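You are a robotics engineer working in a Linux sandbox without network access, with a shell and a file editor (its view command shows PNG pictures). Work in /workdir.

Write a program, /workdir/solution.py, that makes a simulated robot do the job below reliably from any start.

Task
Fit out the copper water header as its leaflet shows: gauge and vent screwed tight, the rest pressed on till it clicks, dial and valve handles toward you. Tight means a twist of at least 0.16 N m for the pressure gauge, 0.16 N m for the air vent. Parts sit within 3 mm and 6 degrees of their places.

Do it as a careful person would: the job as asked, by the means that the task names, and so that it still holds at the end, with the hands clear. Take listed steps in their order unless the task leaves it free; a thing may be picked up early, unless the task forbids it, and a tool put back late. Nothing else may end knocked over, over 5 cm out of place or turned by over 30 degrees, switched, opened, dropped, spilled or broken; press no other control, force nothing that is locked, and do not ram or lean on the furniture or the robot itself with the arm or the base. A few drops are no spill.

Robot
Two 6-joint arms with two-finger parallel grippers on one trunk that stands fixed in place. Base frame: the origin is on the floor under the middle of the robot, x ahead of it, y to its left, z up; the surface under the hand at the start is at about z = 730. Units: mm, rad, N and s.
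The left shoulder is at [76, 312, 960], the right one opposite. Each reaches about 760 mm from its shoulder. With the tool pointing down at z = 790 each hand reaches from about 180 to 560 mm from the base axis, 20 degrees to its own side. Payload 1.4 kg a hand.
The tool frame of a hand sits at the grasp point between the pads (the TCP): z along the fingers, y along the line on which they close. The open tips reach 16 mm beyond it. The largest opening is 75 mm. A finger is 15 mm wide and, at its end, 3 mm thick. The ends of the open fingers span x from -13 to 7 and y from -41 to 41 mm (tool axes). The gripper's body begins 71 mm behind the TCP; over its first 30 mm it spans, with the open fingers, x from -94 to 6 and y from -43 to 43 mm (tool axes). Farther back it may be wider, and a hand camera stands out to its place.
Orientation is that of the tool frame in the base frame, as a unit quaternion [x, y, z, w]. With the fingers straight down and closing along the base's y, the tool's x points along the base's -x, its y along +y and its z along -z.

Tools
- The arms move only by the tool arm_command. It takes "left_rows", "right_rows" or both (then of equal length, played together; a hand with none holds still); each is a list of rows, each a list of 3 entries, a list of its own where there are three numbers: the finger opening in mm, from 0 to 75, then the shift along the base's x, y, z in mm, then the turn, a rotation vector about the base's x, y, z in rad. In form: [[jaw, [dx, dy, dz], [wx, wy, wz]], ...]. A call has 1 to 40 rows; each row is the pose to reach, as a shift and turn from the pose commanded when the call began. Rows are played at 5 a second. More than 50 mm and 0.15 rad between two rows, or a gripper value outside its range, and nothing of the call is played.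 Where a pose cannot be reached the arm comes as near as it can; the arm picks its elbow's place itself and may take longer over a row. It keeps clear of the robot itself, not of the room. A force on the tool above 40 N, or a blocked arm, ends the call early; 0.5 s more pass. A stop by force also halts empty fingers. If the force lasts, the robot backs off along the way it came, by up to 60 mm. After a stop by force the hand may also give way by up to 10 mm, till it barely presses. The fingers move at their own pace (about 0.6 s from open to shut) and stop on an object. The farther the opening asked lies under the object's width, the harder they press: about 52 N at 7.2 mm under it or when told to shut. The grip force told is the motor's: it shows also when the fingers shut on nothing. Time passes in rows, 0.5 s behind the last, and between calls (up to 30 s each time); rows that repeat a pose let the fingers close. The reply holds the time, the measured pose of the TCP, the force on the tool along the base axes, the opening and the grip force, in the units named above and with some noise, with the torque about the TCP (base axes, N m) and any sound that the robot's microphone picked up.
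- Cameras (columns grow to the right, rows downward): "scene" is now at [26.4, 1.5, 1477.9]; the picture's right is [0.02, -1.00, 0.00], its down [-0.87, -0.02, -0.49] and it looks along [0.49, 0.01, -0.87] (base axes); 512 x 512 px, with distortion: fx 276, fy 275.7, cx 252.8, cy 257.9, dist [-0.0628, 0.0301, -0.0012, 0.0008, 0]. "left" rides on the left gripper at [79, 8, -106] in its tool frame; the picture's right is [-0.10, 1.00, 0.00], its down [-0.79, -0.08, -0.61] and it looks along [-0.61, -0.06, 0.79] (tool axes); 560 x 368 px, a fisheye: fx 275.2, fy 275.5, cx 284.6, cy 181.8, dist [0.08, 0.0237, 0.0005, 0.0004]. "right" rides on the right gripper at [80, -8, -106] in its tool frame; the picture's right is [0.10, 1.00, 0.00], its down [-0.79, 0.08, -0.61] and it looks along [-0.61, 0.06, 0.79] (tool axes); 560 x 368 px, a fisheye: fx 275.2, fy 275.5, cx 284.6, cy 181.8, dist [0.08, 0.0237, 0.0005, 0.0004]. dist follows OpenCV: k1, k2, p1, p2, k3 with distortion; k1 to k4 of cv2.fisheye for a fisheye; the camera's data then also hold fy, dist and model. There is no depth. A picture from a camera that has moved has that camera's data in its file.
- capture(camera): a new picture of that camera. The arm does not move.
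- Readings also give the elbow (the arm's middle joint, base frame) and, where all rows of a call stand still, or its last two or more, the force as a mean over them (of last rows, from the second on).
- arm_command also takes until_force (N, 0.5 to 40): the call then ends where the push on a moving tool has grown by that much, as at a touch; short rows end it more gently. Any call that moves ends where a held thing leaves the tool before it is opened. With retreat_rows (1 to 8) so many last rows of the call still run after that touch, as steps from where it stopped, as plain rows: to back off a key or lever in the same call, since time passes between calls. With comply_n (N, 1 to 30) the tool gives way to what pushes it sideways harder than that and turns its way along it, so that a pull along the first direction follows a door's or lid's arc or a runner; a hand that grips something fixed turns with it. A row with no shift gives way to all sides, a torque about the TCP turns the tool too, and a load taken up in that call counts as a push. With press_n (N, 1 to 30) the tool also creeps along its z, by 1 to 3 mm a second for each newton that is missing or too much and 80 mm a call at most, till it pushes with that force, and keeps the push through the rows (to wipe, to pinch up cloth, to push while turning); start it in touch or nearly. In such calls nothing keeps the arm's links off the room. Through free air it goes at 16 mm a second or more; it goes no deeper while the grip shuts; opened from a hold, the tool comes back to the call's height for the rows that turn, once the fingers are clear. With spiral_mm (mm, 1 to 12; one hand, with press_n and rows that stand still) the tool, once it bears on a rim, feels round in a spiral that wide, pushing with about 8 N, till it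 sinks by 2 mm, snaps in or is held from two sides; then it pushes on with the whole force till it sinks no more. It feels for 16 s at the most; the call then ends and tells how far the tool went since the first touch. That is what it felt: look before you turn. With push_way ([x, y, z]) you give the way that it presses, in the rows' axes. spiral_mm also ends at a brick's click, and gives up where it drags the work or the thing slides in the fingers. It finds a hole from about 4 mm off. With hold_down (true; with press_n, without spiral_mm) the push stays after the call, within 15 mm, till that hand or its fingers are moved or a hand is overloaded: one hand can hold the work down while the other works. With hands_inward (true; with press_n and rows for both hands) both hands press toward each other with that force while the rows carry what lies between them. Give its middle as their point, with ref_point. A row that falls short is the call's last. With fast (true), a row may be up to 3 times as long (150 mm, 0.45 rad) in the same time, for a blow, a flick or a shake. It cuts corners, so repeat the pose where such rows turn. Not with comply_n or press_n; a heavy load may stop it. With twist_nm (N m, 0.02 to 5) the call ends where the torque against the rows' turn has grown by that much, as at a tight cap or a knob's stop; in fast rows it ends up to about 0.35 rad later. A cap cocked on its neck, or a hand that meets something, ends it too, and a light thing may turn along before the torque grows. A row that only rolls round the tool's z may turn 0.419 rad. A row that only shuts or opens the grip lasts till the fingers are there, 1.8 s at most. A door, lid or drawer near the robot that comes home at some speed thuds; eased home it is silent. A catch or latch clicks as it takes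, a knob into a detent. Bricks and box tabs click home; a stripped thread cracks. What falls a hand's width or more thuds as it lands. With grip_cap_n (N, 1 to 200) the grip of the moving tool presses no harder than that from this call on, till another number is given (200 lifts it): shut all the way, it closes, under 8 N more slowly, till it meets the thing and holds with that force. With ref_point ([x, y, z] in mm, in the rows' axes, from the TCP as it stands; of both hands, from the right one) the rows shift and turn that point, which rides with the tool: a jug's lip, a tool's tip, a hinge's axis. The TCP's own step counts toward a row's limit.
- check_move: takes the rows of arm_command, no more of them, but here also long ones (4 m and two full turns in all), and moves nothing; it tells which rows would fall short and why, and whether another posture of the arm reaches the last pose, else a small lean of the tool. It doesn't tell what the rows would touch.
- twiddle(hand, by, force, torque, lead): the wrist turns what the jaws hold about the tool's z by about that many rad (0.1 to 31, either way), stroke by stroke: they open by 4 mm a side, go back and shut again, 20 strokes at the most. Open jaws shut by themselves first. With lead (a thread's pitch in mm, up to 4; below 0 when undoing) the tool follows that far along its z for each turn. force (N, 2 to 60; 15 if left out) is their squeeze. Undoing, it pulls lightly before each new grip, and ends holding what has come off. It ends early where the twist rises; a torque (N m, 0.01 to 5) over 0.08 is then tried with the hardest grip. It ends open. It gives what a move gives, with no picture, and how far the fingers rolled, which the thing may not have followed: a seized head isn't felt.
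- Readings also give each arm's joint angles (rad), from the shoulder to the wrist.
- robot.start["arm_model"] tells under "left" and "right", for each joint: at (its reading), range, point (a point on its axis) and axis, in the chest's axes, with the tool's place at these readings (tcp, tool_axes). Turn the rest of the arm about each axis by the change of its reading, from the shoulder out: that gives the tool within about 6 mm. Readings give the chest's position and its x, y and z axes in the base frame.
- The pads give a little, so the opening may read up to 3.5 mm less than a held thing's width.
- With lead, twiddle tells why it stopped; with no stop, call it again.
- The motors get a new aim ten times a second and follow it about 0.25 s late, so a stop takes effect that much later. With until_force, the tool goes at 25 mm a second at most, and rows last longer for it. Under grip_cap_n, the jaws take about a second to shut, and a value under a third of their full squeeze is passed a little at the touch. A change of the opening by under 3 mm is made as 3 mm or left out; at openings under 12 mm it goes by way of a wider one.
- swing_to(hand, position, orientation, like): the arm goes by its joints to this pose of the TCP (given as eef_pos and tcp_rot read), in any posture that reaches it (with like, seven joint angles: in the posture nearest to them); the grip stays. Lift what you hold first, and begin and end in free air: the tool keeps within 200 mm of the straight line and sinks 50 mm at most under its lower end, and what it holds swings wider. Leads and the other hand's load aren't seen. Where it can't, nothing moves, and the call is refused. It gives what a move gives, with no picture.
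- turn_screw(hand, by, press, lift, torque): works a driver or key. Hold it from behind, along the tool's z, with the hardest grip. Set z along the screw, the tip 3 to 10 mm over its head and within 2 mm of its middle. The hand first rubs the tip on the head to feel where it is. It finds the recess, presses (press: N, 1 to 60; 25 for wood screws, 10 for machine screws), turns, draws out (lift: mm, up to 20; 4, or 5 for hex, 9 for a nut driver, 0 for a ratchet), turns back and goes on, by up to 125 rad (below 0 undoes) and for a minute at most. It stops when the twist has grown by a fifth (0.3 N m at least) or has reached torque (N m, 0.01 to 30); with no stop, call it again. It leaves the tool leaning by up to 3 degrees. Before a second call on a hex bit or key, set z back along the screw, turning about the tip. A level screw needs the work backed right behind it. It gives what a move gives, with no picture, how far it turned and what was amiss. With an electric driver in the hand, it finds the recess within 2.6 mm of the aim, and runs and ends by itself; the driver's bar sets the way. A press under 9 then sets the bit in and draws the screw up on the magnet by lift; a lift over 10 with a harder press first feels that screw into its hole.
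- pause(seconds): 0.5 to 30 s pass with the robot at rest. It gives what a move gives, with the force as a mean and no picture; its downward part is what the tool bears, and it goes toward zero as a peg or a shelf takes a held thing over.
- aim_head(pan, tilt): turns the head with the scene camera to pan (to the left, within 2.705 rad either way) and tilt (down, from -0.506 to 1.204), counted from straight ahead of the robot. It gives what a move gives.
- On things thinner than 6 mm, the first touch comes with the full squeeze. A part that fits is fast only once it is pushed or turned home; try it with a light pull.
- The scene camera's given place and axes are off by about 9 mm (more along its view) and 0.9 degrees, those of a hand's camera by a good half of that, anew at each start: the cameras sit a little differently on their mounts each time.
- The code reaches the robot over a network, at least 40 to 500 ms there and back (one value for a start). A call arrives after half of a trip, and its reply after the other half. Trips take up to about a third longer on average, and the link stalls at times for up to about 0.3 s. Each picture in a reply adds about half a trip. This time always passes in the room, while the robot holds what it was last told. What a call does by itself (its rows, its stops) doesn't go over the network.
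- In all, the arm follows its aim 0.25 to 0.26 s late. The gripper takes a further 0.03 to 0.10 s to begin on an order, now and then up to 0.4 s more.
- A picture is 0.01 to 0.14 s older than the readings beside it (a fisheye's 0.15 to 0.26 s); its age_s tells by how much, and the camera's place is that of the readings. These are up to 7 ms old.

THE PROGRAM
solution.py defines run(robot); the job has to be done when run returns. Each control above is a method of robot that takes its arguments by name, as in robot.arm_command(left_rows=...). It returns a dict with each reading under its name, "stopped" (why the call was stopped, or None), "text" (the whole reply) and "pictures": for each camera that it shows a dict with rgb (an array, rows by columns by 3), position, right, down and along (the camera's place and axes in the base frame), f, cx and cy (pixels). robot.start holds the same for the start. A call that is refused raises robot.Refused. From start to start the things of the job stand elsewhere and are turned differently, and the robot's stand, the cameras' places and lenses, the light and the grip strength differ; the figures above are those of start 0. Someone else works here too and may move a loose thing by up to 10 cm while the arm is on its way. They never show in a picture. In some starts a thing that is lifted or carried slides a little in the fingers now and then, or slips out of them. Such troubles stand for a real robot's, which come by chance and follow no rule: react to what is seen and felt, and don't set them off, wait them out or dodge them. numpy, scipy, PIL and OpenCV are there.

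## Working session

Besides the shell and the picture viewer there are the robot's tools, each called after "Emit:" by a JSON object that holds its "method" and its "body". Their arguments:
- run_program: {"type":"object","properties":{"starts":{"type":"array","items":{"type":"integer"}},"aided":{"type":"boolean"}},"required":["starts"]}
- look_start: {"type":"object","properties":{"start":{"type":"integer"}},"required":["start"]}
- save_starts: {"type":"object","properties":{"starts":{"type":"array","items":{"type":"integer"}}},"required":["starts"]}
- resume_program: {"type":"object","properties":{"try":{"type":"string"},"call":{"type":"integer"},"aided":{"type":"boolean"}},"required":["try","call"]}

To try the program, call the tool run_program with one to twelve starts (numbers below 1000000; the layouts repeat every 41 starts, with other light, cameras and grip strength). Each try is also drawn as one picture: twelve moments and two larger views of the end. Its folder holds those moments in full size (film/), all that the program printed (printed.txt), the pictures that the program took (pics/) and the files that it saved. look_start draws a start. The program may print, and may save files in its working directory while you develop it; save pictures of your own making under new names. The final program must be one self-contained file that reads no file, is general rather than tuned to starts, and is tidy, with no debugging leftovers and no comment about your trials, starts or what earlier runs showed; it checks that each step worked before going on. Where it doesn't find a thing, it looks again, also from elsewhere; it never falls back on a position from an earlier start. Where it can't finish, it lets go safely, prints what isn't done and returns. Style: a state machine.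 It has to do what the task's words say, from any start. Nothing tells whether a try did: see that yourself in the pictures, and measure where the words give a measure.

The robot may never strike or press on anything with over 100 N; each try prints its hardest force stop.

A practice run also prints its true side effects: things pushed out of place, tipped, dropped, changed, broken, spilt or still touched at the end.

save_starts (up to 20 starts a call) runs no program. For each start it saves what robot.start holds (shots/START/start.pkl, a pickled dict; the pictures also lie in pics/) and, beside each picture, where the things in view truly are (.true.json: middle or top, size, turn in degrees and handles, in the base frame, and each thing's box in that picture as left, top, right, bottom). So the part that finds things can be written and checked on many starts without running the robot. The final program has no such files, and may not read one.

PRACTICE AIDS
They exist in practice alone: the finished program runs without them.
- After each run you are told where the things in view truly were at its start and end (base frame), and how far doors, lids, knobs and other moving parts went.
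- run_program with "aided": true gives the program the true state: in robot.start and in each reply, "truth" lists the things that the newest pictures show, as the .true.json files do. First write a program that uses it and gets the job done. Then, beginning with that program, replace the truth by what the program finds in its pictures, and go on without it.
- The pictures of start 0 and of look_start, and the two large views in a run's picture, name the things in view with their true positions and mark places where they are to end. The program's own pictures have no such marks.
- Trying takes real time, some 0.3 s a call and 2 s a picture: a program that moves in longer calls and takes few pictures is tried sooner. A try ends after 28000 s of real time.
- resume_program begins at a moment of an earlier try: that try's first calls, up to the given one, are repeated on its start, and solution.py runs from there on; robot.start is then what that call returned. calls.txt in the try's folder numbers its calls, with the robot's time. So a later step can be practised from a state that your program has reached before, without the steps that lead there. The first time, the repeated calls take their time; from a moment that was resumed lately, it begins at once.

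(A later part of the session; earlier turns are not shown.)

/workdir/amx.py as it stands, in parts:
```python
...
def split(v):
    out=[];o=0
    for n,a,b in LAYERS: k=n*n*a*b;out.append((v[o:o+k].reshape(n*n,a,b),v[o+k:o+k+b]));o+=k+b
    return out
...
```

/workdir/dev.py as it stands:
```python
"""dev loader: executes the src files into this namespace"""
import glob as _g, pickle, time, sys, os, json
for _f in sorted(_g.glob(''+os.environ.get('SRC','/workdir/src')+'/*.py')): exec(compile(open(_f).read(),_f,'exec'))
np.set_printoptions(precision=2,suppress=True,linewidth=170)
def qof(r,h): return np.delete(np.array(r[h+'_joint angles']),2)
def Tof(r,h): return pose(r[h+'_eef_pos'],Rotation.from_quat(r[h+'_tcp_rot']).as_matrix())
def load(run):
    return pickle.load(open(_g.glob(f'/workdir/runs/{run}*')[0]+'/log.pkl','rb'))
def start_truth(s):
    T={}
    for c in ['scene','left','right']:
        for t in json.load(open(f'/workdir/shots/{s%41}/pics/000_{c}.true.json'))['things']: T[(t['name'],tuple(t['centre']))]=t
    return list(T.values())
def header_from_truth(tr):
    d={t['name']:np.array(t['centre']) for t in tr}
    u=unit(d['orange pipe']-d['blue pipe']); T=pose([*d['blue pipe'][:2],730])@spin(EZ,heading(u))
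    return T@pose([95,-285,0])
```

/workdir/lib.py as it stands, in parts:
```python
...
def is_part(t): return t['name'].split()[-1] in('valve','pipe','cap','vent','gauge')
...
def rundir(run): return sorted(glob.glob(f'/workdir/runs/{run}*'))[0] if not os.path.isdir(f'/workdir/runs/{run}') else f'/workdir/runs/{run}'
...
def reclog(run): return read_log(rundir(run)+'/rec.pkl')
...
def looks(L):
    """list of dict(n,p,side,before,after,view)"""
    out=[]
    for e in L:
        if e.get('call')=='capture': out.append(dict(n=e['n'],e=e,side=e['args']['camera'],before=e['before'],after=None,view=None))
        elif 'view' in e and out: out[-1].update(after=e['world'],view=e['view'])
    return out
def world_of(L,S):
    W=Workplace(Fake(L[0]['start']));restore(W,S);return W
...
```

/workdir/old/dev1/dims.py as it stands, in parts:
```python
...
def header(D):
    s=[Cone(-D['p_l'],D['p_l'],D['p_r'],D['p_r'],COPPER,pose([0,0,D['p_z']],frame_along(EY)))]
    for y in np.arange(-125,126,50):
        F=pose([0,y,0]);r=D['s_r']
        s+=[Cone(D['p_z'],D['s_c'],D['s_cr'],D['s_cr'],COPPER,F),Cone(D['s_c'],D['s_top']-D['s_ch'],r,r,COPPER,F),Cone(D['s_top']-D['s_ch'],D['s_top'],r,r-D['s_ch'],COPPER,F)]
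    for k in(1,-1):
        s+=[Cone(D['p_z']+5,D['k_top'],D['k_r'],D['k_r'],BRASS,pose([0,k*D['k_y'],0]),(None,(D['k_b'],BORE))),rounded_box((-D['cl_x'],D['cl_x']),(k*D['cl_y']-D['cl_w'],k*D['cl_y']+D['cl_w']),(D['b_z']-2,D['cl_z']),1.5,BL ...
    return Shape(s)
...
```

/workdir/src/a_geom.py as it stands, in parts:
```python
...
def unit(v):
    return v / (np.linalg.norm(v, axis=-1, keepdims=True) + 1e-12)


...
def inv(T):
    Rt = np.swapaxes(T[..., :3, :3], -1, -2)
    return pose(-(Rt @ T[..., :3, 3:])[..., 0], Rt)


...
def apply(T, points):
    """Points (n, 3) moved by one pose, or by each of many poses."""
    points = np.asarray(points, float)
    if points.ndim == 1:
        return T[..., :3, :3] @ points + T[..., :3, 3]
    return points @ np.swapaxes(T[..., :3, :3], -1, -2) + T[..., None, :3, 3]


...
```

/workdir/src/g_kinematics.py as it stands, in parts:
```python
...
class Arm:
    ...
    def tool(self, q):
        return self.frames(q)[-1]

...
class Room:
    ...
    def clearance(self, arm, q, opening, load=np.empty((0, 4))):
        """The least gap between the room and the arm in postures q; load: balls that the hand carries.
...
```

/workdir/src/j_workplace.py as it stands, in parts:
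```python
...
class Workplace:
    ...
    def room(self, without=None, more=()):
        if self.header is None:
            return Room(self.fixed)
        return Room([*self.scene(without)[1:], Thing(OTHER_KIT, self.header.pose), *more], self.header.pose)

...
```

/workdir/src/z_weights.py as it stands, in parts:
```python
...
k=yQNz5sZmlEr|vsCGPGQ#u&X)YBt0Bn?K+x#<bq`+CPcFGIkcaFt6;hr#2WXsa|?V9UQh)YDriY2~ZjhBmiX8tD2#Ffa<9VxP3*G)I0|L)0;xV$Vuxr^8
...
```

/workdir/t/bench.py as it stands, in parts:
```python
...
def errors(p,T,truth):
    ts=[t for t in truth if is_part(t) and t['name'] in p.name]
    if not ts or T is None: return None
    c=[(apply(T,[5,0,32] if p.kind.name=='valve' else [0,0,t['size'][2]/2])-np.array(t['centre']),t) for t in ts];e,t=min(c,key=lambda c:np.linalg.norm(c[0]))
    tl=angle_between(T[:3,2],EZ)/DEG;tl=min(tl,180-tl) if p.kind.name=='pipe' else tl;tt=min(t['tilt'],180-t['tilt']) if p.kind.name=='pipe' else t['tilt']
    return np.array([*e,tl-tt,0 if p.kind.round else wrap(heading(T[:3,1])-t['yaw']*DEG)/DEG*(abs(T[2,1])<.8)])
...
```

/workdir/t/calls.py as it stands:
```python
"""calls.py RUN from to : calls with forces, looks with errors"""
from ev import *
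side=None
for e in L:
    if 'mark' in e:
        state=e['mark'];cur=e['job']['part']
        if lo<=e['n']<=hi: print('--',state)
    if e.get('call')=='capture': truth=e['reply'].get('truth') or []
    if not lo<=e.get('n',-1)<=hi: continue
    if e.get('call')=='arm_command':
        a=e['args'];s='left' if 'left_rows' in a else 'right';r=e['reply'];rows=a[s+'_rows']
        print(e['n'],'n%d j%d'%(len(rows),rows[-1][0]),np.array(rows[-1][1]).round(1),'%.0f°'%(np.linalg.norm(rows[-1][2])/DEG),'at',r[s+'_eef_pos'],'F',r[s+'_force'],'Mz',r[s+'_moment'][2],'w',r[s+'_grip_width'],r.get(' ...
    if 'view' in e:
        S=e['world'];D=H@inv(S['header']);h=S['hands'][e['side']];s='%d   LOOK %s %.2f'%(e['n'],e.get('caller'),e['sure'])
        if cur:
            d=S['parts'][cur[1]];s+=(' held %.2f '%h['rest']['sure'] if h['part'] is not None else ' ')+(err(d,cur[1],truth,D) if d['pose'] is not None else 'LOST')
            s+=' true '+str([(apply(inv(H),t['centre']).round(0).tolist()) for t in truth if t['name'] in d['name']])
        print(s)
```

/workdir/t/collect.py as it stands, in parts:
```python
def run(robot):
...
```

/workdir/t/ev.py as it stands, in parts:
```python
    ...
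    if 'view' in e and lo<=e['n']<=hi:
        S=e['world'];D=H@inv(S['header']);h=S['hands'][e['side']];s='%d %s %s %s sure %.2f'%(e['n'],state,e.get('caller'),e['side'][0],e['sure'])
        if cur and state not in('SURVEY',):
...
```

```bash
cd /workdir && ./py t/calls.py 045_start137 383 398 | cut -c1-170; echo; ./py t/calls.py 045_start146 282 308 | cut -c1-170
```

```text
383   LOOK follow 0.74 [ 1.2  -0.85  0.49] tilt 90.1/90.0 foot 0 true [[-116.0, -184.0, 16.0]]
384 n3 j44 [ -3.7   5.9 -15. ] 0° at [305.5, -222.8, 754.4] F [-0.6, -0.2, 0.4] Mz -0.02 w 45.0  
385 n2 j0 [ 0. -0. -0.] 0° at [305.0, -222.4, 754.0] F [2.4, -0.9, -0.6] Mz -0.03 w 30.4  
386 n5 j0 [-0.  -0.3 30.3] 0° at [306.4, -222.6, 782.4] F [1.2, 0.3, -1.7] Mz -0.03 w 30.4  
387   LOOK pick 0.78 held 0.70 [ 1.69 -0.84  0.7 ] tilt 90.0/90.0 foot 28 true [[-115.0, -184.0, 44.0]]
-- CARRY
388 n28 j0 [-9.6 32.4 30.8] 89° at [294.2, -188.2, 810.4] F [1.0, -0.2, -0.7] Mz 0.02 w 30.4  
389   LOOK watch_load 0.90 held 0.85 [-0.02 -0.17  1.83] tilt 0.9/2.0 foot 21 true [[-108.0, -178.0, 58.0]]
-- PUT_DOWN
390 n4 j0 [  2.7  -1.3 -19.2] 1° at [297.3, -192.3, 805.8] F [-2.0, 5.5, 17.0] Mz -0.3 w 30.4  
-- RECOVER
391 n3 j0 [ 0.4 -2.8 14.6] 3° at [299.3, -193.4, 808.5] F [-0.2, -1.1, -0.4] Mz 0.0 w 30.4  
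392   LOOK recover 0.88 held 0.97 [-0.19  0.3   1.34] tilt 3.9/2.0 foot 20 true [[-103.0, -184.0, 57.0]]
-- CARRY
393 n3 j0 [-2.1  2.3  6.3] 4° at [296.2, -191.5, 812.6] F [1.2, 1.2, -1.9] Mz 0.03 w 30.4  
394   LOOK watch_load 0.87 held 0.98 [0.16 0.09 1.9 ] tilt 0.4/2.0 foot 23 true [[-106.0, -182.0, 60.0]]
-- PUT_DOWN
395 n4 j0 [  0.6   2.4 -21.1] 0° at [297.8, -190.4, 803.2] F [0.7, 4.1, 13.9] Mz -0.53 w 30.4  
-- RECOVER
396 n3 j0 [ 1.  -1.3 11.7] 2° at [298.2, -190.1, 805.1] F [-0.6, 0.3, -1.5] Mz 0.0 w 30.4  
397   LOOK recover 0.90 held 0.97 [ 0.27 -0.04  1.81] tilt 2.0/0.0 foot 17 true [[-104.0, -180.0, 53.0]]
-- CARRY
398 n3 j0 [-1.2 -0.7  9.5] 2° at [296.8, -191.1, 814.0] F [0.5, 0.8, -3.0] Mz 0.03 w 30.4  

282 n6 j60 [-77.3 -77.4 -35.7] 26° at [232.8, 69.5, 803.1] F [-0.3, 0.6, 0.8] Mz 0.02 w 61.0  
283   LOOK follow 0.81 [ 0.28  0.99 -1.7 ] tilt 78.3/79.0 yaw -4.2 foot -10 true [[-100.0, 128.0, 21.0]]
284 n4 j60 [  0.2  11.8 -24.8] 1° at [233.0, 81.0, 779.0] F [-0.8, 1.4, 0.5] Mz -0.04 w 61.0  
285   LOOK follow 0.84 [ 0.3   1.49 -2.41] tilt 78.6/79.0 yaw -9.0 foot -10 true [[-100.0, 128.0, 21.0]]
286 n3 j60 [ -0.4   5.5 -16.9] 1° at [230.7, 88.6, 768.2] F [0.4, -2.5, 8.1] Mz 0.01 w 61.0  
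287 n2 j60 [ 1.9 -2.1 -6.3] 1° at [230.6, 89.0, 768.0] F [-0.1, -2.9, 13.6] Mz -0.02 w 60.8  
-- RECOVER
288 n2 j60 [-2.   2.5  6.1] 2° at [230.9, 89.5, 766.6] F [-0.9, -0.2, 6.6] Mz -0.04 w 61.0  
289 n7 j60 [  7.  -20.5  39.4] 0° at [239.2, 66.8, 799.7] F [-0.9, 0.5, -0.4] Mz -0.01 w 61.0  
-- CHOOSE
-- PICK
290 n18 j43 [-47.2  33.2  -1.6] 93° at [193.1, 100.2, 798.8] F [1.2, -0.2, -0.8] Mz -0.02 w 43.0  
291   LOOK follow 0.92 [ 0.35 -0.21 -0.57] tilt 0.4/0.0 foot 0 true [[-178.0, 118.0, 15.0], [-124.0, 43.0, 15.0]]
292 n4 j43 [ -8.3  -6.1 -28.3] 3° at [185.3, 94.2, 770.8] F [0.4, -0.5, -0.4] Mz 0.02 w 43.0  
293   LOOK follow 0.89 [ 0.14 -0.06  0.41] tilt 0.2/0.0 foot 0 true [[-178.0, 118.0, 15.0], [-124.0, 43.0, 15.0]]
294 n3 j43 [ -5.4  -2.  -14.4] 1° at [180.4, 92.0, 757.0] F [0.4, 0.2, 0.7] Mz -0.02 w 43.0  
295 n2 j0 [-0. -0.  0.] 0° at [177.1, 91.1, 760.1] F [3.7, 0.4, 4.3] Mz -0.08 w 25.0  
296 n5 j0 [ 0.1  0.5 29.9] 0° at [179.2, 92.3, 785.2] F [-0.2, -0.8, -1.4] Mz 0.03 w 25.0  
297   LOOK pick 0.59 held 0.55 [ 0.2  -0.31  1.3 ] tilt 11.5/11.0 foot 23 true [[-180.0, 117.0, 41.0], [-124.0, 43.0, 15.0]]
-- CARRY
298 n33 j0 [50.1 74.  -6. ] 88° at [228.3, 165.1, 779.7] F [-0.2, 0.7, 1.1] Mz 0.0 w 24.8  
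299   LOOK watch_load 0.79 held 0.78 [ 0.2  -0.21  1.07] tilt 0.3/1.0 foot 27 true [[-121.0, 199.0, 42.0], [-124.0, 43.0, 15.0]]
-- PUT_DOWN
300 n4 j0 [  0.7   0.8 -23.1] 0° at [225.9, 170.2, 762.7] F [-0.9, 1.1, 8.7] Mz 0.01 w 24.8  
301 n3 j0 [ 3.2 -4.4 -6.1] 1° at [226.7, 169.3, 762.4] F [0.6, -1.5, 16.1] Mz -0.01 w 24.8  
-- RECOVER
302 n2 j0 [-2.4  3.5  5.8] 2° at [226.3, 169.8, 763.9] F [-0.8, -0.6, 10.2] Mz 0.0 w 24.8  
303 n5 j0 [ 0.2  0.4 19.9] 0° at [230.7, 165.9, 773.8] F [0.0, -0.5, -1.7] Mz -0.02 w 24.8  
304   LOOK recover 0.78 held 0.78 [-0.01 -0.04  1.42] tilt 0.9/2.0 foot 21 true [[-119.0, 199.0, 36.0], [-124.0, 43.0, 15.0]]
-- CARRY
305 n3 j0 [-0.8  1.2  5.7] 1° at [229.9, 166.7, 780.2] F [1.0, 0.0, -1.3] Mz 0.02 w 24.8  
306   LOOK watch_load 0.81 held 0.76 [0.28 0.65 0.47] tilt 0.1/1.0 foot 27 true [[-120.0, 199.0, 43.0], [-124.0, 43.0, 15.0]]
-- PUT_DOWN
307 n4 j0 [ -0.5  -0.1 -23.3] 0° at [229.8, 171.3, 763.6] F [-0.6, -0.2, 8.3] Mz 0.04 w 24.8  
308 n3 j0 [-0.4 -4.9 -6.8] 1° at [228.7, 170.6, 763.3] F [1.7, -0.1, 16.7] Mz 0.04 w 24.8  
-- RECOVER
```

```bash
cd /workdir && ./py t/calls.py 045_start143 96 125 | cut -c1-170; ./py t/ev.py 045_start143 400 430
```

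```text
96 n3 j44 [  3.3   1.7 -17.3] 1° at [566.0, -231.6, 753.1] F [-1.7, 0.1, 0.1] Mz 0.02 w 44.8  
97 n2 j0 [0. 0. 0.] 0° at [566.0, -231.7, 753.0] F [-0.3, -0.5, 1.3] Mz -0.01 w 31.2  
98 n5 j0 [-0.1 -0.1 30. ] 0° at [563.2, -231.9, 779.8] F [0.9, 0.6, -2.2] Mz -0.03 w 31.2  
99   LOOK pick 0.79 held 0.62 [-2.66 -0.03 -0.89] tilt 87.7/89.0 foot 25 true [[118.0, -208.0, 41.0]]
-- CARRY
100 n39 j0 [-215.4   13.7   27.9] 133° at [349.6, -217.5, 808.5] F [1.1, 0.5, -0.4] Mz 0.01 w 31.2  
101   LOOK watch_load 0.87 held 0.95 [-0.33  0.38  2.57] tilt 2.1/3.0 foot 25 true [[-103.0, -201.0, 62.0]]
-- PUT_DOWN
102 n4 j0 [ -2.    1.4 -23.9] 2° at [347.5, -216.9, 783.0] F [0.0, -1.6, 0.4] Mz 0.02 w 31.2  
103 n2 j0 [ 0.   0.  -3.6] 0° at [348.1, -216.7, 781.9] F [0.0, -1.6, 1.6] Mz -0.03 w 31.2  
104 n2 j0 [ 0.   0.  -2.3] 0° at [348.9, -217.4, 781.5] F [-0.1, 0.2, 4.0] Mz -0.02 w 31.2  
105 n2 j45 [ 0. -0.  0.] 0° at [348.9, -217.1, 781.2] F [-0.8, -0.6, 3.1] Mz -0.03 w 44.8  
106 n5 j45 [-14.5  14.   40.3] 0° at [334.1, -203.2, 821.6] F [0.2, 1.2, -1.1] Mz 0.01 w 44.8  
107   LOOK let_go 0.93 [0.61 0.49 0.59] tilt 1.4/0.0 foot 0 true [[-104.0, -201.0, 36.0]]
-- CHOOSE
-- PICK
108 n23 j44 [ 48.8 -15.6  38.8] 147° at [383.2, -217.9, 859.0] F [-3.2, -2.1, -0.1] Mz 0.03 w 44.8  
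109 n9 j44 [-30.9   1.6 -30.5] 30° at [353.4, -216.3, 828.3] F [0.7, -0.2, 0.1] Mz 0.0 w 44.8  
110   LOOK follow 0.96 [-0.35  1.44  0.6 ] tilt 0.1/0.0 foot 0 true [[-104.0, -201.0, 36.0]]
111 n4 j44 [  1.   -1.9 -28.4] 1° at [353.1, -217.6, 799.6] F [-1.6, -1.3, 1.1] Mz 0.02 w 44.8  
112   LOOK follow 0.93 [-0.24  1.36  0.47] tilt 0.4/0.0 foot 0 true [[-104.0, -201.0, 36.0]]
113 n3 j44 [  2.6  -0.9 -16. ] 1° at [356.0, -218.8, 784.3] F [-2.9, -1.6, 0.2] Mz 0.07 w 44.8  
114 n2 j0 [0. 0. 0.] 0° at [356.2, -219.1, 784.5] F [-0.4, -0.8, -0.2] Mz 0.03 w 30.8  
115 n5 j0 [-0.2 -0.3 30.1] 0° at [354.3, -220.1, 812.1] F [-0.3, -0.5, -2.7] Mz 0.01 w 30.8  
116   LOOK pick 0.94 held 0.72 [-0.64  0.87  0.7 ] tilt 0.3/0.0 foot 27 true [[-106.0, -201.0, 63.0]]
-- CARRY
117 n16 j0 [104.2  10.4  60.1] 46° at [458.8, -209.2, 873.5] F [-5.0, -1.0, -2.2] Mz -0.04 w 30.8  
118   LOOK watch_load 0.87 held 0.67 [-1.33 -0.22  0.13] tilt 0.5/1.0 foot 88 true [[1.0, -190.0, 124.0]]
-- SET_ON
119 n4 j0 [  0.5   0.2 -19.1] 0° at [458.7, -209.2, 855.4] F [-0.6, 0.0, -1.0] Mz -0.01 w 30.8  
120 n2 j0 [ 0.5 -0.  -1. ] 0° at [459.4, -208.6, 853.7] F [1.2, 0.6, -0.6] Mz -0.01 w 30.8  
121 n2 j0 [-0.3 -0.8  0.8] 0° at [459.0, -209.4, 853.6] F [2.1, 1.0, -1.5] Mz 0.01 w 30.8  
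122   LOOK watch_load 0.91 held 0.51 [-0.92 -0.03 -0.15] tilt 0.4/0.0 foot 68 true [[1.0, -189.0, 104.0]]
123 n2 j0 [ 0.  -1.   1.2] 0° at [459.9, -211.0, 855.0] F [1.5, 0.4, -1.1] Mz 0.01 w 30.8  
124 n2 j0 [-1.   0.7 -0.3] 0° at [459.5, -210.6, 855.2] F [-4.3, -1.5, -1.7] Mz -0.06 w 30.8  
125 n2 j0 [-0.6  0.3 -0.5] 0° at [458.9, -210.2, 854.4] F [-2.1, 0.1, -1.2] Mz -0.03 w 30.8  
402 SET_ON watch_load r sure 0.89 air vent held 0.44 [-0.08 -0.08 -0.58] tilt 0.5/0.0 foot 69
405 SET_ON watch_load r sure 0.92 air vent held 0.45 [-0.46  0.08 -0.15] tilt 0.5/1.0 foot 69
407 SET_ON watch_load r sure 0.88 air vent held 0.42 [-0.75 -0.31 -0.64] tilt 0.5/1.0 foot 68
409 SET_ON watch_load r sure 0.88 air vent held 0.47 [-0.32  0.12  0.15] tilt 0.2/0.0 foot 69
414 SET_ON start_thread r sure 0.90 air vent held 0.38 [-0.7  -0.06 -0.56] tilt 0.4/0.0 foot 61
417 SET_ON watch_load r sure 0.89 air vent held 0.45 [-1.38 -0.07 -0.95] tilt 0.5/0.0 foot 72
422 SET_ON watch_load r sure 0.89 air vent held 0.47 [-0.57 -0.36 -0.74] tilt 0.6/1.0 foot 69
424 SET_ON watch_load r sure 0.90 air vent held 0.47 [-0.54 -0.69 -0.09] tilt 0.2/0.0 foot 70
426 SET_ON watch_load r sure 0.90 air vent held 0.45 [-0.56 -0.6  -0.54] tilt 0.4/0.0 foot 70
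```

```bash
cd /workdir && sed -n '/^FINGER_/,/^def plan_path/p' src/g_kinematics.py | head -110; ./py - <<'E'
from lib import *
for run,n in(('045_start146',304),('045_start137',397)):
    L=reclog(run);k=[k for k in looks(L) if k['n']==n][0];W=world_of(L,k['after']);h=W.hands[k['side']];Hi=inv(W.header.pose);T=Hi@h.tool
    print(k['side'],T[:3,3],'z',T[:3,2],'x',T[:3,0],'clear',W.room().clearance(h.arm,h.q,h.width));print([(p.name,apply(Hi,p.centre).round(0)) for p in W.parts if p.pose is not None and np.linalg.norm(p.centre-h.tool[:3,3])<170])
    H=header_from_truth(start_truth(int(run[9:])));print([(t['name'],apply(inv(H),t['centre']).round(0)) for t in k['e']['reply']['truth'] if is_part(t) and np.linalg.norm(t['centre']-h.tool[:3,3])<170])
E
```

```text
FINGER_Z = np.array([-59.2, -47.2, -39.2, -31.2, -21.2, -12.2, 2.8, 8.8, 12.8, 14.8])
FINGER_THICK = np.array([24.2, 22.7, 19.1, 15.8, 11.5, 7.7, 4.8, 3.7, 3.0, 2.4])
FINGER_BACK = np.array([-62.0, -51.6, -43.5, -35.8, -30.5, -24.6, -14.9, -9.5, -5.9, -3.9])
FINGER_FRONT, FINGER_TIP = 7.3, 15.5


@lru_cache(8)
def finger_shape(opening):
    """Both fingers, in the tool's frame."""
    levels = [[[FINGER_FRONT, 0, z], [FINGER_FRONT, thick, z], [back, 0, z], [back, thick / 2, z]]
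              for z, thick, back in zip(FINGER_Z, FINGER_THICK, FINGER_BACK)]
    return Shape([Block((np.array(a + b) + [0, opening / 2, 0]) * [1, s, 1], ROBOT)
                  for a, b in zip(levels, levels[1:]) for s in (1, -1)])


@lru_cache(32)
def hand_balls(opening):
    """Balls (x, y, z in the tool's frame, and radius) that cover the hand."""
    balls = []
    for z, r in ((14, 1.4), (9, 1.9), (3, 2.4), (-5, 3), (-14, 4), (-25, 4), (-37, 5), (-52, 7)):
        back, thick = (np.interp(z, FINGER_Z, a) for a in (FINGER_BACK, FINGER_THICK))
        for share in np.linspace(0, 1, 2 + int((-back) / 18)):
            x, outer = back + r + share * (FINGER_FRONT - back - 2 * r), max(thick * (1 + share) / 2 - r, r)
            balls += [[x, s * (opening / 2 + outer), z, r] for s in (1, -1)]
    balls += [[x, s * (opening / 2 + 12), -64, 13] for x in (-84, -64, -44, -24, -5) for s in (1, -1)]
    balls += [[x, y, -80, 20] for x in (-78, -56, -34, -12) for y in (-26, 0, 26)]
    balls += [[-44, 0, z, 34] for z in (-110, -140, -175)]
    balls += [[x, 0, -124, 12] for x in (0, 20, 40, 60)] + [[85, y, -116, 20] for y in (-8, 8)]
    return np.array(balls, float)


LINK_BALLS = {1: np.array([[0, 0, z, 52] for z in (130, 200, 264)], float),
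              2: np.array([[x, 0, 55, 48] for x in (0, 60, 120, 180, 245)], float),
              3: np.array([[35, 0, 0, 42], [66, 0, 50, 46], [66, 0, 72, 46]], float)}


def body_gap(side, q, opening):
    """How far the hand stays outside the zone that the robot keeps free round its plate, arm bases and upper arm."""
    frames, balls = links(side, q), hand_balls(round(opening))
    balls = balls[(balls[:, 3] > 10) | (np.arange(len(balls)) % 4 < 2)]
    p, r = apply(frames[-1], balls[:, :3]), balls[:, 3] - 10 * (balls[:, 0] > 10)
    plate = np.hypot(np.maximum(np.maximum(p[..., 0] - 178, np.abs(p[..., 1]) - 450), 0),
                     np.maximum(np.abs(p[..., 2] - 828) - 38, 0))
    bases = np.hypot(np.maximum(np.hypot(p[..., 0] - 60, np.abs(p[..., 1]) - 300) - 75, 0),
                     np.maximum(p[..., 2] - 1000, 0) * (p[..., 1] * SIGN[side] > 0))
    p = apply(inv(frames[1]), p)
    upper = np.linalg.norm(p - EZ * np.clip(p[..., 2:], 0, UPPER_ARM), axis=-1) - 60
    return (np.minimum(np.minimum(plate, bases), upper) - r).min(-1)


class Room:
    """What an arm has to keep clear of: the bench, the robot itself and some things."""

    REACH = 30.0

    def __init__(self, things, bench=None):
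        self.solids, self.bench = [], bench
        for thing in things:
            for solid in thing.shape.solids:
                points = solid.corners if isinstance(solid, Block) else solid.outline(EX * 1e4, 6)[0]
                points = apply(thing.pose, points)
                self.solids.append((solid, inv(thing.pose).astype(np.float32), points.min(0), points.max(0)))

    def gaps(self, centres, radii):
        """The free space between balls and the things, up to REACH."""
        points = centres.reshape(-1, 3).astype(np.float32)
        r = np.broadcast_to(radii, centres.shape[:-1]).ravel().astype(np.float32)
        gap = np.full(len(r), self.REACH, np.float32)
        x, y, z = np.ascontiguousarray(points.T)
        bottom, wide = z - r - self.REACH, r + self.REACH
        for solid, back, low, high in self.solids:
            near = np.flatnonzero(bottom < high[2])
            for c, lo, hi in ((y, low[1], high[1]), (x, low[0], high[0])):
                near = near[np.abs(c[near] - np.float32((lo + hi) / 2)) < np.float32((hi - lo) / 2) + wide[near]]
            if len(near):
                gap[near] = np.minimum(gap[near], solid.distance(apply(back, points[near])) - r[near])
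        return gap.reshape(centres.shape[:-1])

    def clearance(self, arm, q, opening, load=np.empty((0, 4))):
        """The least gap between the room and the arm in postures q; load: balls that the hand carries.

        Bulky parts are known less well and count as nearer; the fingertips may come close to the bench."""
        frames = arm.frames(q)
        balls = [(frames[-1], np.vstack([hand_balls(round(opening)), load]))]
        balls += [(frames[i], b) for i, b in LINK_BALLS.items()]
        centres = np.concatenate([apply(T, b[:, :3]) for T, b in balls], -2)
        radii = np.concatenate([b[:, 3] for _, b in balls])
        above = centres[..., 2] - BENCH_Z - radii
        above = above + 4 * ((radii < 2.5) & (above > 1.5))
        gap = (np.minimum(self.gaps(centres, radii), above) - np.where(radii > 10, 3, 0)).min(-1)
        if len(load) and self.bench is not None:
            gap = np.minimum(gap, self.inset(frames[-1][..., :3, 3]) + 15)
        body = body_gap(arm.side, q, opening)
        return np.minimum(gap, body + np.clip(3 * body, 0, 10))

    def inset(self, points):
        """How far inside the bench's edges the points lie."""
        p = apply(inv(self.bench), points)[..., :2]
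        return np.minimum(p - BENCH_LOW, BENCH_HIGH - p).min(-1)


def between(side, q0, q1, spacing):
    """Postures from q0 (left out) to q1 such that the hand goes about spacing mm from one to the next."""
    T = forward(side, np.linspace(q0, q1, 9))
    way = np.linalg.norm(np.diff(T[:, :3, 3], axis=0), axis=1).max()
    swing = np.linalg.norm(rotvec_of(inv(T[:-1]) @ T[1:]), axis=1).max()
    return np.linspace(q0, q1, 2 + int(8 * max(way, 310 * swing) / spacing))[1:]


def plan_path(arm, room, q0, q1, opening, load=np.empty((0, 4)), margin=18.0):
left [-117.83  192.74   46.38] z [-0.11  0.49 -0.87] x [-0.17  0.85  0.5 ] clear 11.127907752990723
[('pressure gauge', array([-91., 131.,  17.])), ('outer stop cap', array([-125.,   44.,   16.])), ('inner stop cap', array([-119.,  199.,   37.])), ('white pipe', array([-45., 285.,  51.])), ('blue pipe', array([-95., 285.,  50.])), ('red pipe', array([  6., 285.,  51.]))]
[('red pipe', array([  5., 285.,  51.])), ('blue pipe', array([-95., 285.,  51.])), ('white pipe', array([-45., 285.,  51.])), ('stop cap', array([-119.,  199.,   36.])), ('stop cap', array([-124.,   43.,   15.])), ('pressure gauge', array([-92., 131.,  19.]))]
right [-106.88 -172.1    75.53] z [ 0.33 -0.77 -0.55] x [ 0.23 -0.5   0.83] clear 24.431886058031182
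[('air vent', array([-104., -180.,   55.]))]
[('stop cap', array([-170., -108.,   15.])), ('air vent', array([-104., -180.,   53.]))]
```

```bash
cd /workdir && ./py - <<'E'
from lib import *
for run,ns,s in(('045_start146',(301,308,287),'left'),('045_start137',(390,395),'right')):
    L=reclog(run)
    for e in L:
        if e.get('n') in ns and 'reply' in e:
            r=e['reply'];F,M=np.array(r[s+'_force']),np.array(r[s+'_moment'])*1e3;T=Tof(r,s);p=np.cross(F,M)/(F@F);print(e['n'],F,M,'offset',p,'in tool',T[:3,:3].T@p,'dir',T[:3,:3].T@unit(F))
    if '137' in run:
        for k in looks(L):
            if 340<k['n']<392 and k['after']: print(k['n'],[d['name'] for d in k['after']['parts'] if d['pose'] is None],end=';')
E
cat tr_m1.txt | tail -4
```

```text
287 [-0.1 -2.9 13.6] [-800.  240.  -20.] offset [-16.58 -56.27 -12.12] in tool [-45.4  -29.68 -25.42] dir [ 0.41  0.14 -0.9 ]
301 [ 0.6 -1.5 16.1] [-940. -100.  -10.] offset [  6.21 -57.78  -5.61] in tool [-53.59  -8.55 -21.53] dir [ 0.37  0.02 -0.93]
308 [ 1.7 -0.1 16.7] [-880. -270.   40.] offset [ 15.99 -52.39  -1.94] in tool [-49.52   2.16 -23.4 ] dir [ 0.43  0.12 -0.9 ]
390 [-2.   5.5 17. ] [1750. 1070. -300.] offset [-61.38  90.18 -36.4 ] in tool [-89.75  21.03 -68.75] dir [ 0.61  0.   -0.79]
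395 [ 0.7  4.1 13.9] [1330.  890. -530.] offset [-69.09  89.58 -22.94] in tool [-81.17  28.99 -76.79] dir [ 0.65 -0.16 -0.74]
349 [];377 [];381 [];383 [];387 [];389 [];7388 0.47 0.2756 0.1997 [567 331 140 107 164 155 93 92 33 91 73 0 0 150]
8220 0.52 0.2506 0.1419 [105 310 109 61 131 171 142 74 43 106 54 0 0 112]
9203 0.58 0.2572 0.1300 [80 259 122 107 173 120 121 53 34 74 49 0 0 106]
9964 0.63 0.1965 0.1289 [54 283 115 64 133 149 110 84 50 106 57 0 0 84]
```

```bash
cd /workdir && cat > t/fp.py <<'E'
"""fp.py RUN... : parts that the world has at a wrong pose for some looks (against the newest truth), and losses"""
from bench import *
for run in sys.argv[1:]:
    st=int(rundir(run).split('start')[1]);L=reclog(run);H=header_from_truth(start_truth(st));known={};out=[];was={};prev=None;lost=[]
    for t in start_truth(st): known.setdefault(t['name'],[]).append(t)
    for e in L:
        if e.get('call')=='capture':
            tr=[t for t in e['reply'].get('truth') or [] if is_part(t)]
            for nm in set(t['name'] for t in tr):
                ts=[t for t in tr if t['name']==nm];old=known.get(nm,[])
                if nm=='stop cap' and len(ts)==1 and len(old)==2: ts.append(max(old,key=lambda o:np.linalg.norm(np.array(o['centre'])-ts[0]['centre'])))
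                known[nm]=ts
        if 'world' not in e or e['world']['header'] is None: continue
        S=e['world'];D=H@inv(S['header']);held=[h['part'] for h in S['hands'].values()]
        for i,(p,d) in enumerate(zip(P,S['parts'])):
            if i in held: continue
            er=None if d['pose'] is None else errors(p,D@d['pose'],sum(known.values(),[]));s='lost' if er is None else 'bad' if np.linalg.norm(er[:3])>8 or abs(er[3])>15 or abs(er[4])>20 else 'ok'
            if s!=was.get(i,'lost'):
                if s!='ok' or i in was: out.append('%d %s %s'%(e['n'],p.name.replace('pressure ','').replace(' stop',''),s)+(str(er.round(0).astype(int).tolist()).replace(' ','') if s=='bad' else ''))
                was[i]=s
    print(run[9:],'; '.join(out))
E
./py t/fp.py 045_start137 045_start149 045_start161 045_start155 045_start138
```

```text
137 49 inner cap bad[-119,193,-2,90,0]; 71 gauge bad[0,-2,-2,5,74]; 110 gauge ok; 110 white pipe lost; 114 white pipe ok; 122 air vent lost; 131 gauge bad[12,-19,0,0,-118]; 137 air vent ok; 146 red valve lost; 160 red valve ok; 173 air vent lost; 186 gauge ok; 192 air vent ok; 194 white pipe lost; 201 blue pipe lost; 219 white pipe ok; 223 blue pipe ok; 255 outer cap lost; 272 outer cap ok; 412 air vent bad[-1,5,16,7,0]; 414 air vent ok; 580 inner cap lost; 606 inner cap ok; 610 white valve lost; 648 white valve ok; 666 orange pipe lost; 670 orange pipe ok; 677 white pipe lost; 696 white pipe ok; 708 white valve lost; 734 white valve ok; 747 blue valve lost; 760 blue valve ok; 762 white valve lost; 770 white valve ok; 781 red pipe lost; 798 red pipe ok; 806 red valve lost; 838 red valve ok; 887 red valve lost; 919 red valve ok; 1017 white pipe lost; 1022 white pipe ok
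149 47 gauge bad[-1,0,-1,-17,-9]; 49 gauge ok; 84 orange valve lost; 84 red valve lost; 101 orange valve ok; 107 red valve ok; 293 blue valve lost; 312 white pipe lost; 317 blue valve ok; 321 white pipe ok; 359 white valve lost; 431 white valve ok; 573 white valve lost; 582 white valve ok; 606 white valve lost; 611 white valve ok; 821 red pipe lost; 855 red pipe ok
161 60 red valve lost; 74 red valve ok; 87 blue pipe lost; 95 white pipe lost; 101 white pipe ok; 105 blue pipe ok; 119 red valve lost; 138 red valve ok; 497 white valve lost; 531 white valve ok; 704 white pipe lost; 723 blue valve lost; 728 blue valve ok; 734 white pipe ok
155 56 red pipe lost; 81 red pipe ok; 292 inner cap lost; 294 red valve lost; 312 inner cap ok; 316 red valve ok; 1120 white valve lost; 1145 white valve ok; 1149 white valve lost; 1154 white valve ok; 1156 white valve lost; 1161 white valve ok; 1165 white valve lost; 1170 white valve ok; 1186 white valve lost; 1191 white valve ok; 1193 white valve lost; 1198 white valve ok; 1289 white valve lost; 1313 white valve ok; 1446 red pipe lost; 1458 red pipe ok
138 72 outer cap lost; 90 outer cap ok; 311 blue valve lost; 331 blue valve ok; 348 white pipe lost; 452 white pipe ok; 548 blue valve lost; 584 blue valve ok; 600 white pipe lost; 698 white pipe ok; 1158 white pipe lost; 1175 white pipe ok; 1256 white pipe lost; 1261 white pipe ok
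```

```bash
cd /workdir; ps aux | grep -E "python|py " | grep -v grep | head; tail -5 tr_m1.txt; tail -5 lab2d.txt; ls data | wc -l; du -sh data; free -m; ls
```

```text
9203 0.58 0.2572 0.1300 [80 259 122 107 173 120 121 53 34 74 49 0 0 106]
9964 0.63 0.1965 0.1289 [54 283 115 64 133 149 110 84 50 106 57 0 0 84]
10672 0.68 0.2254 0.1161 [40 272 112 86 125 125 109 41 39 91 56 0 0 64]
11460 0.73 0.2076 0.1102 [47 175 107 109 134 143 98 43 35 84 53 0 0 76]
12242 0.78 0.1782 0.1123 [33 318 80 69 140 119 86 66 31 77 41 0 0 65]
045_start126 196 of 254 bad 0 207s
045_start129 194 of 211 bad 0 244s
045_start137 240 of 273 bad 0 222s
045_start138 203 of 266 bad 0 210s
045_start146 287 of 335 bad 0 285s
5733
6.7G	data
               total        used        free      shared  buff/cache   available
Mem:            3984         989         250          15        2997        2995
Swap:              0           0           0
__pycache__
amx.py
b1.pkl
b2.pkl
build.py
data
dev.py
e1.py
ed.py
exp.py
feas.py
fing.pkl
lab.py
lab2.py
lab2a.txt
lab2b.txt
lab2c.txt
lab2d.txt
leaf.pkl
lib.py
lv.py
m1.pkl
mklab.py
mont.py
net1.pkl
net1m.pkl
net2.pkl
net3.pkl
net3a.pkl
net4.pkl
old
pics
pm.py
py
rec.py
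runs
shots
sim0.txt
solution.py
src
start0
t
tr_m1.txt
train.py
train1.txt
train2.py
train3.txt
train4.txt
up.py
v
yaw.pkl
```

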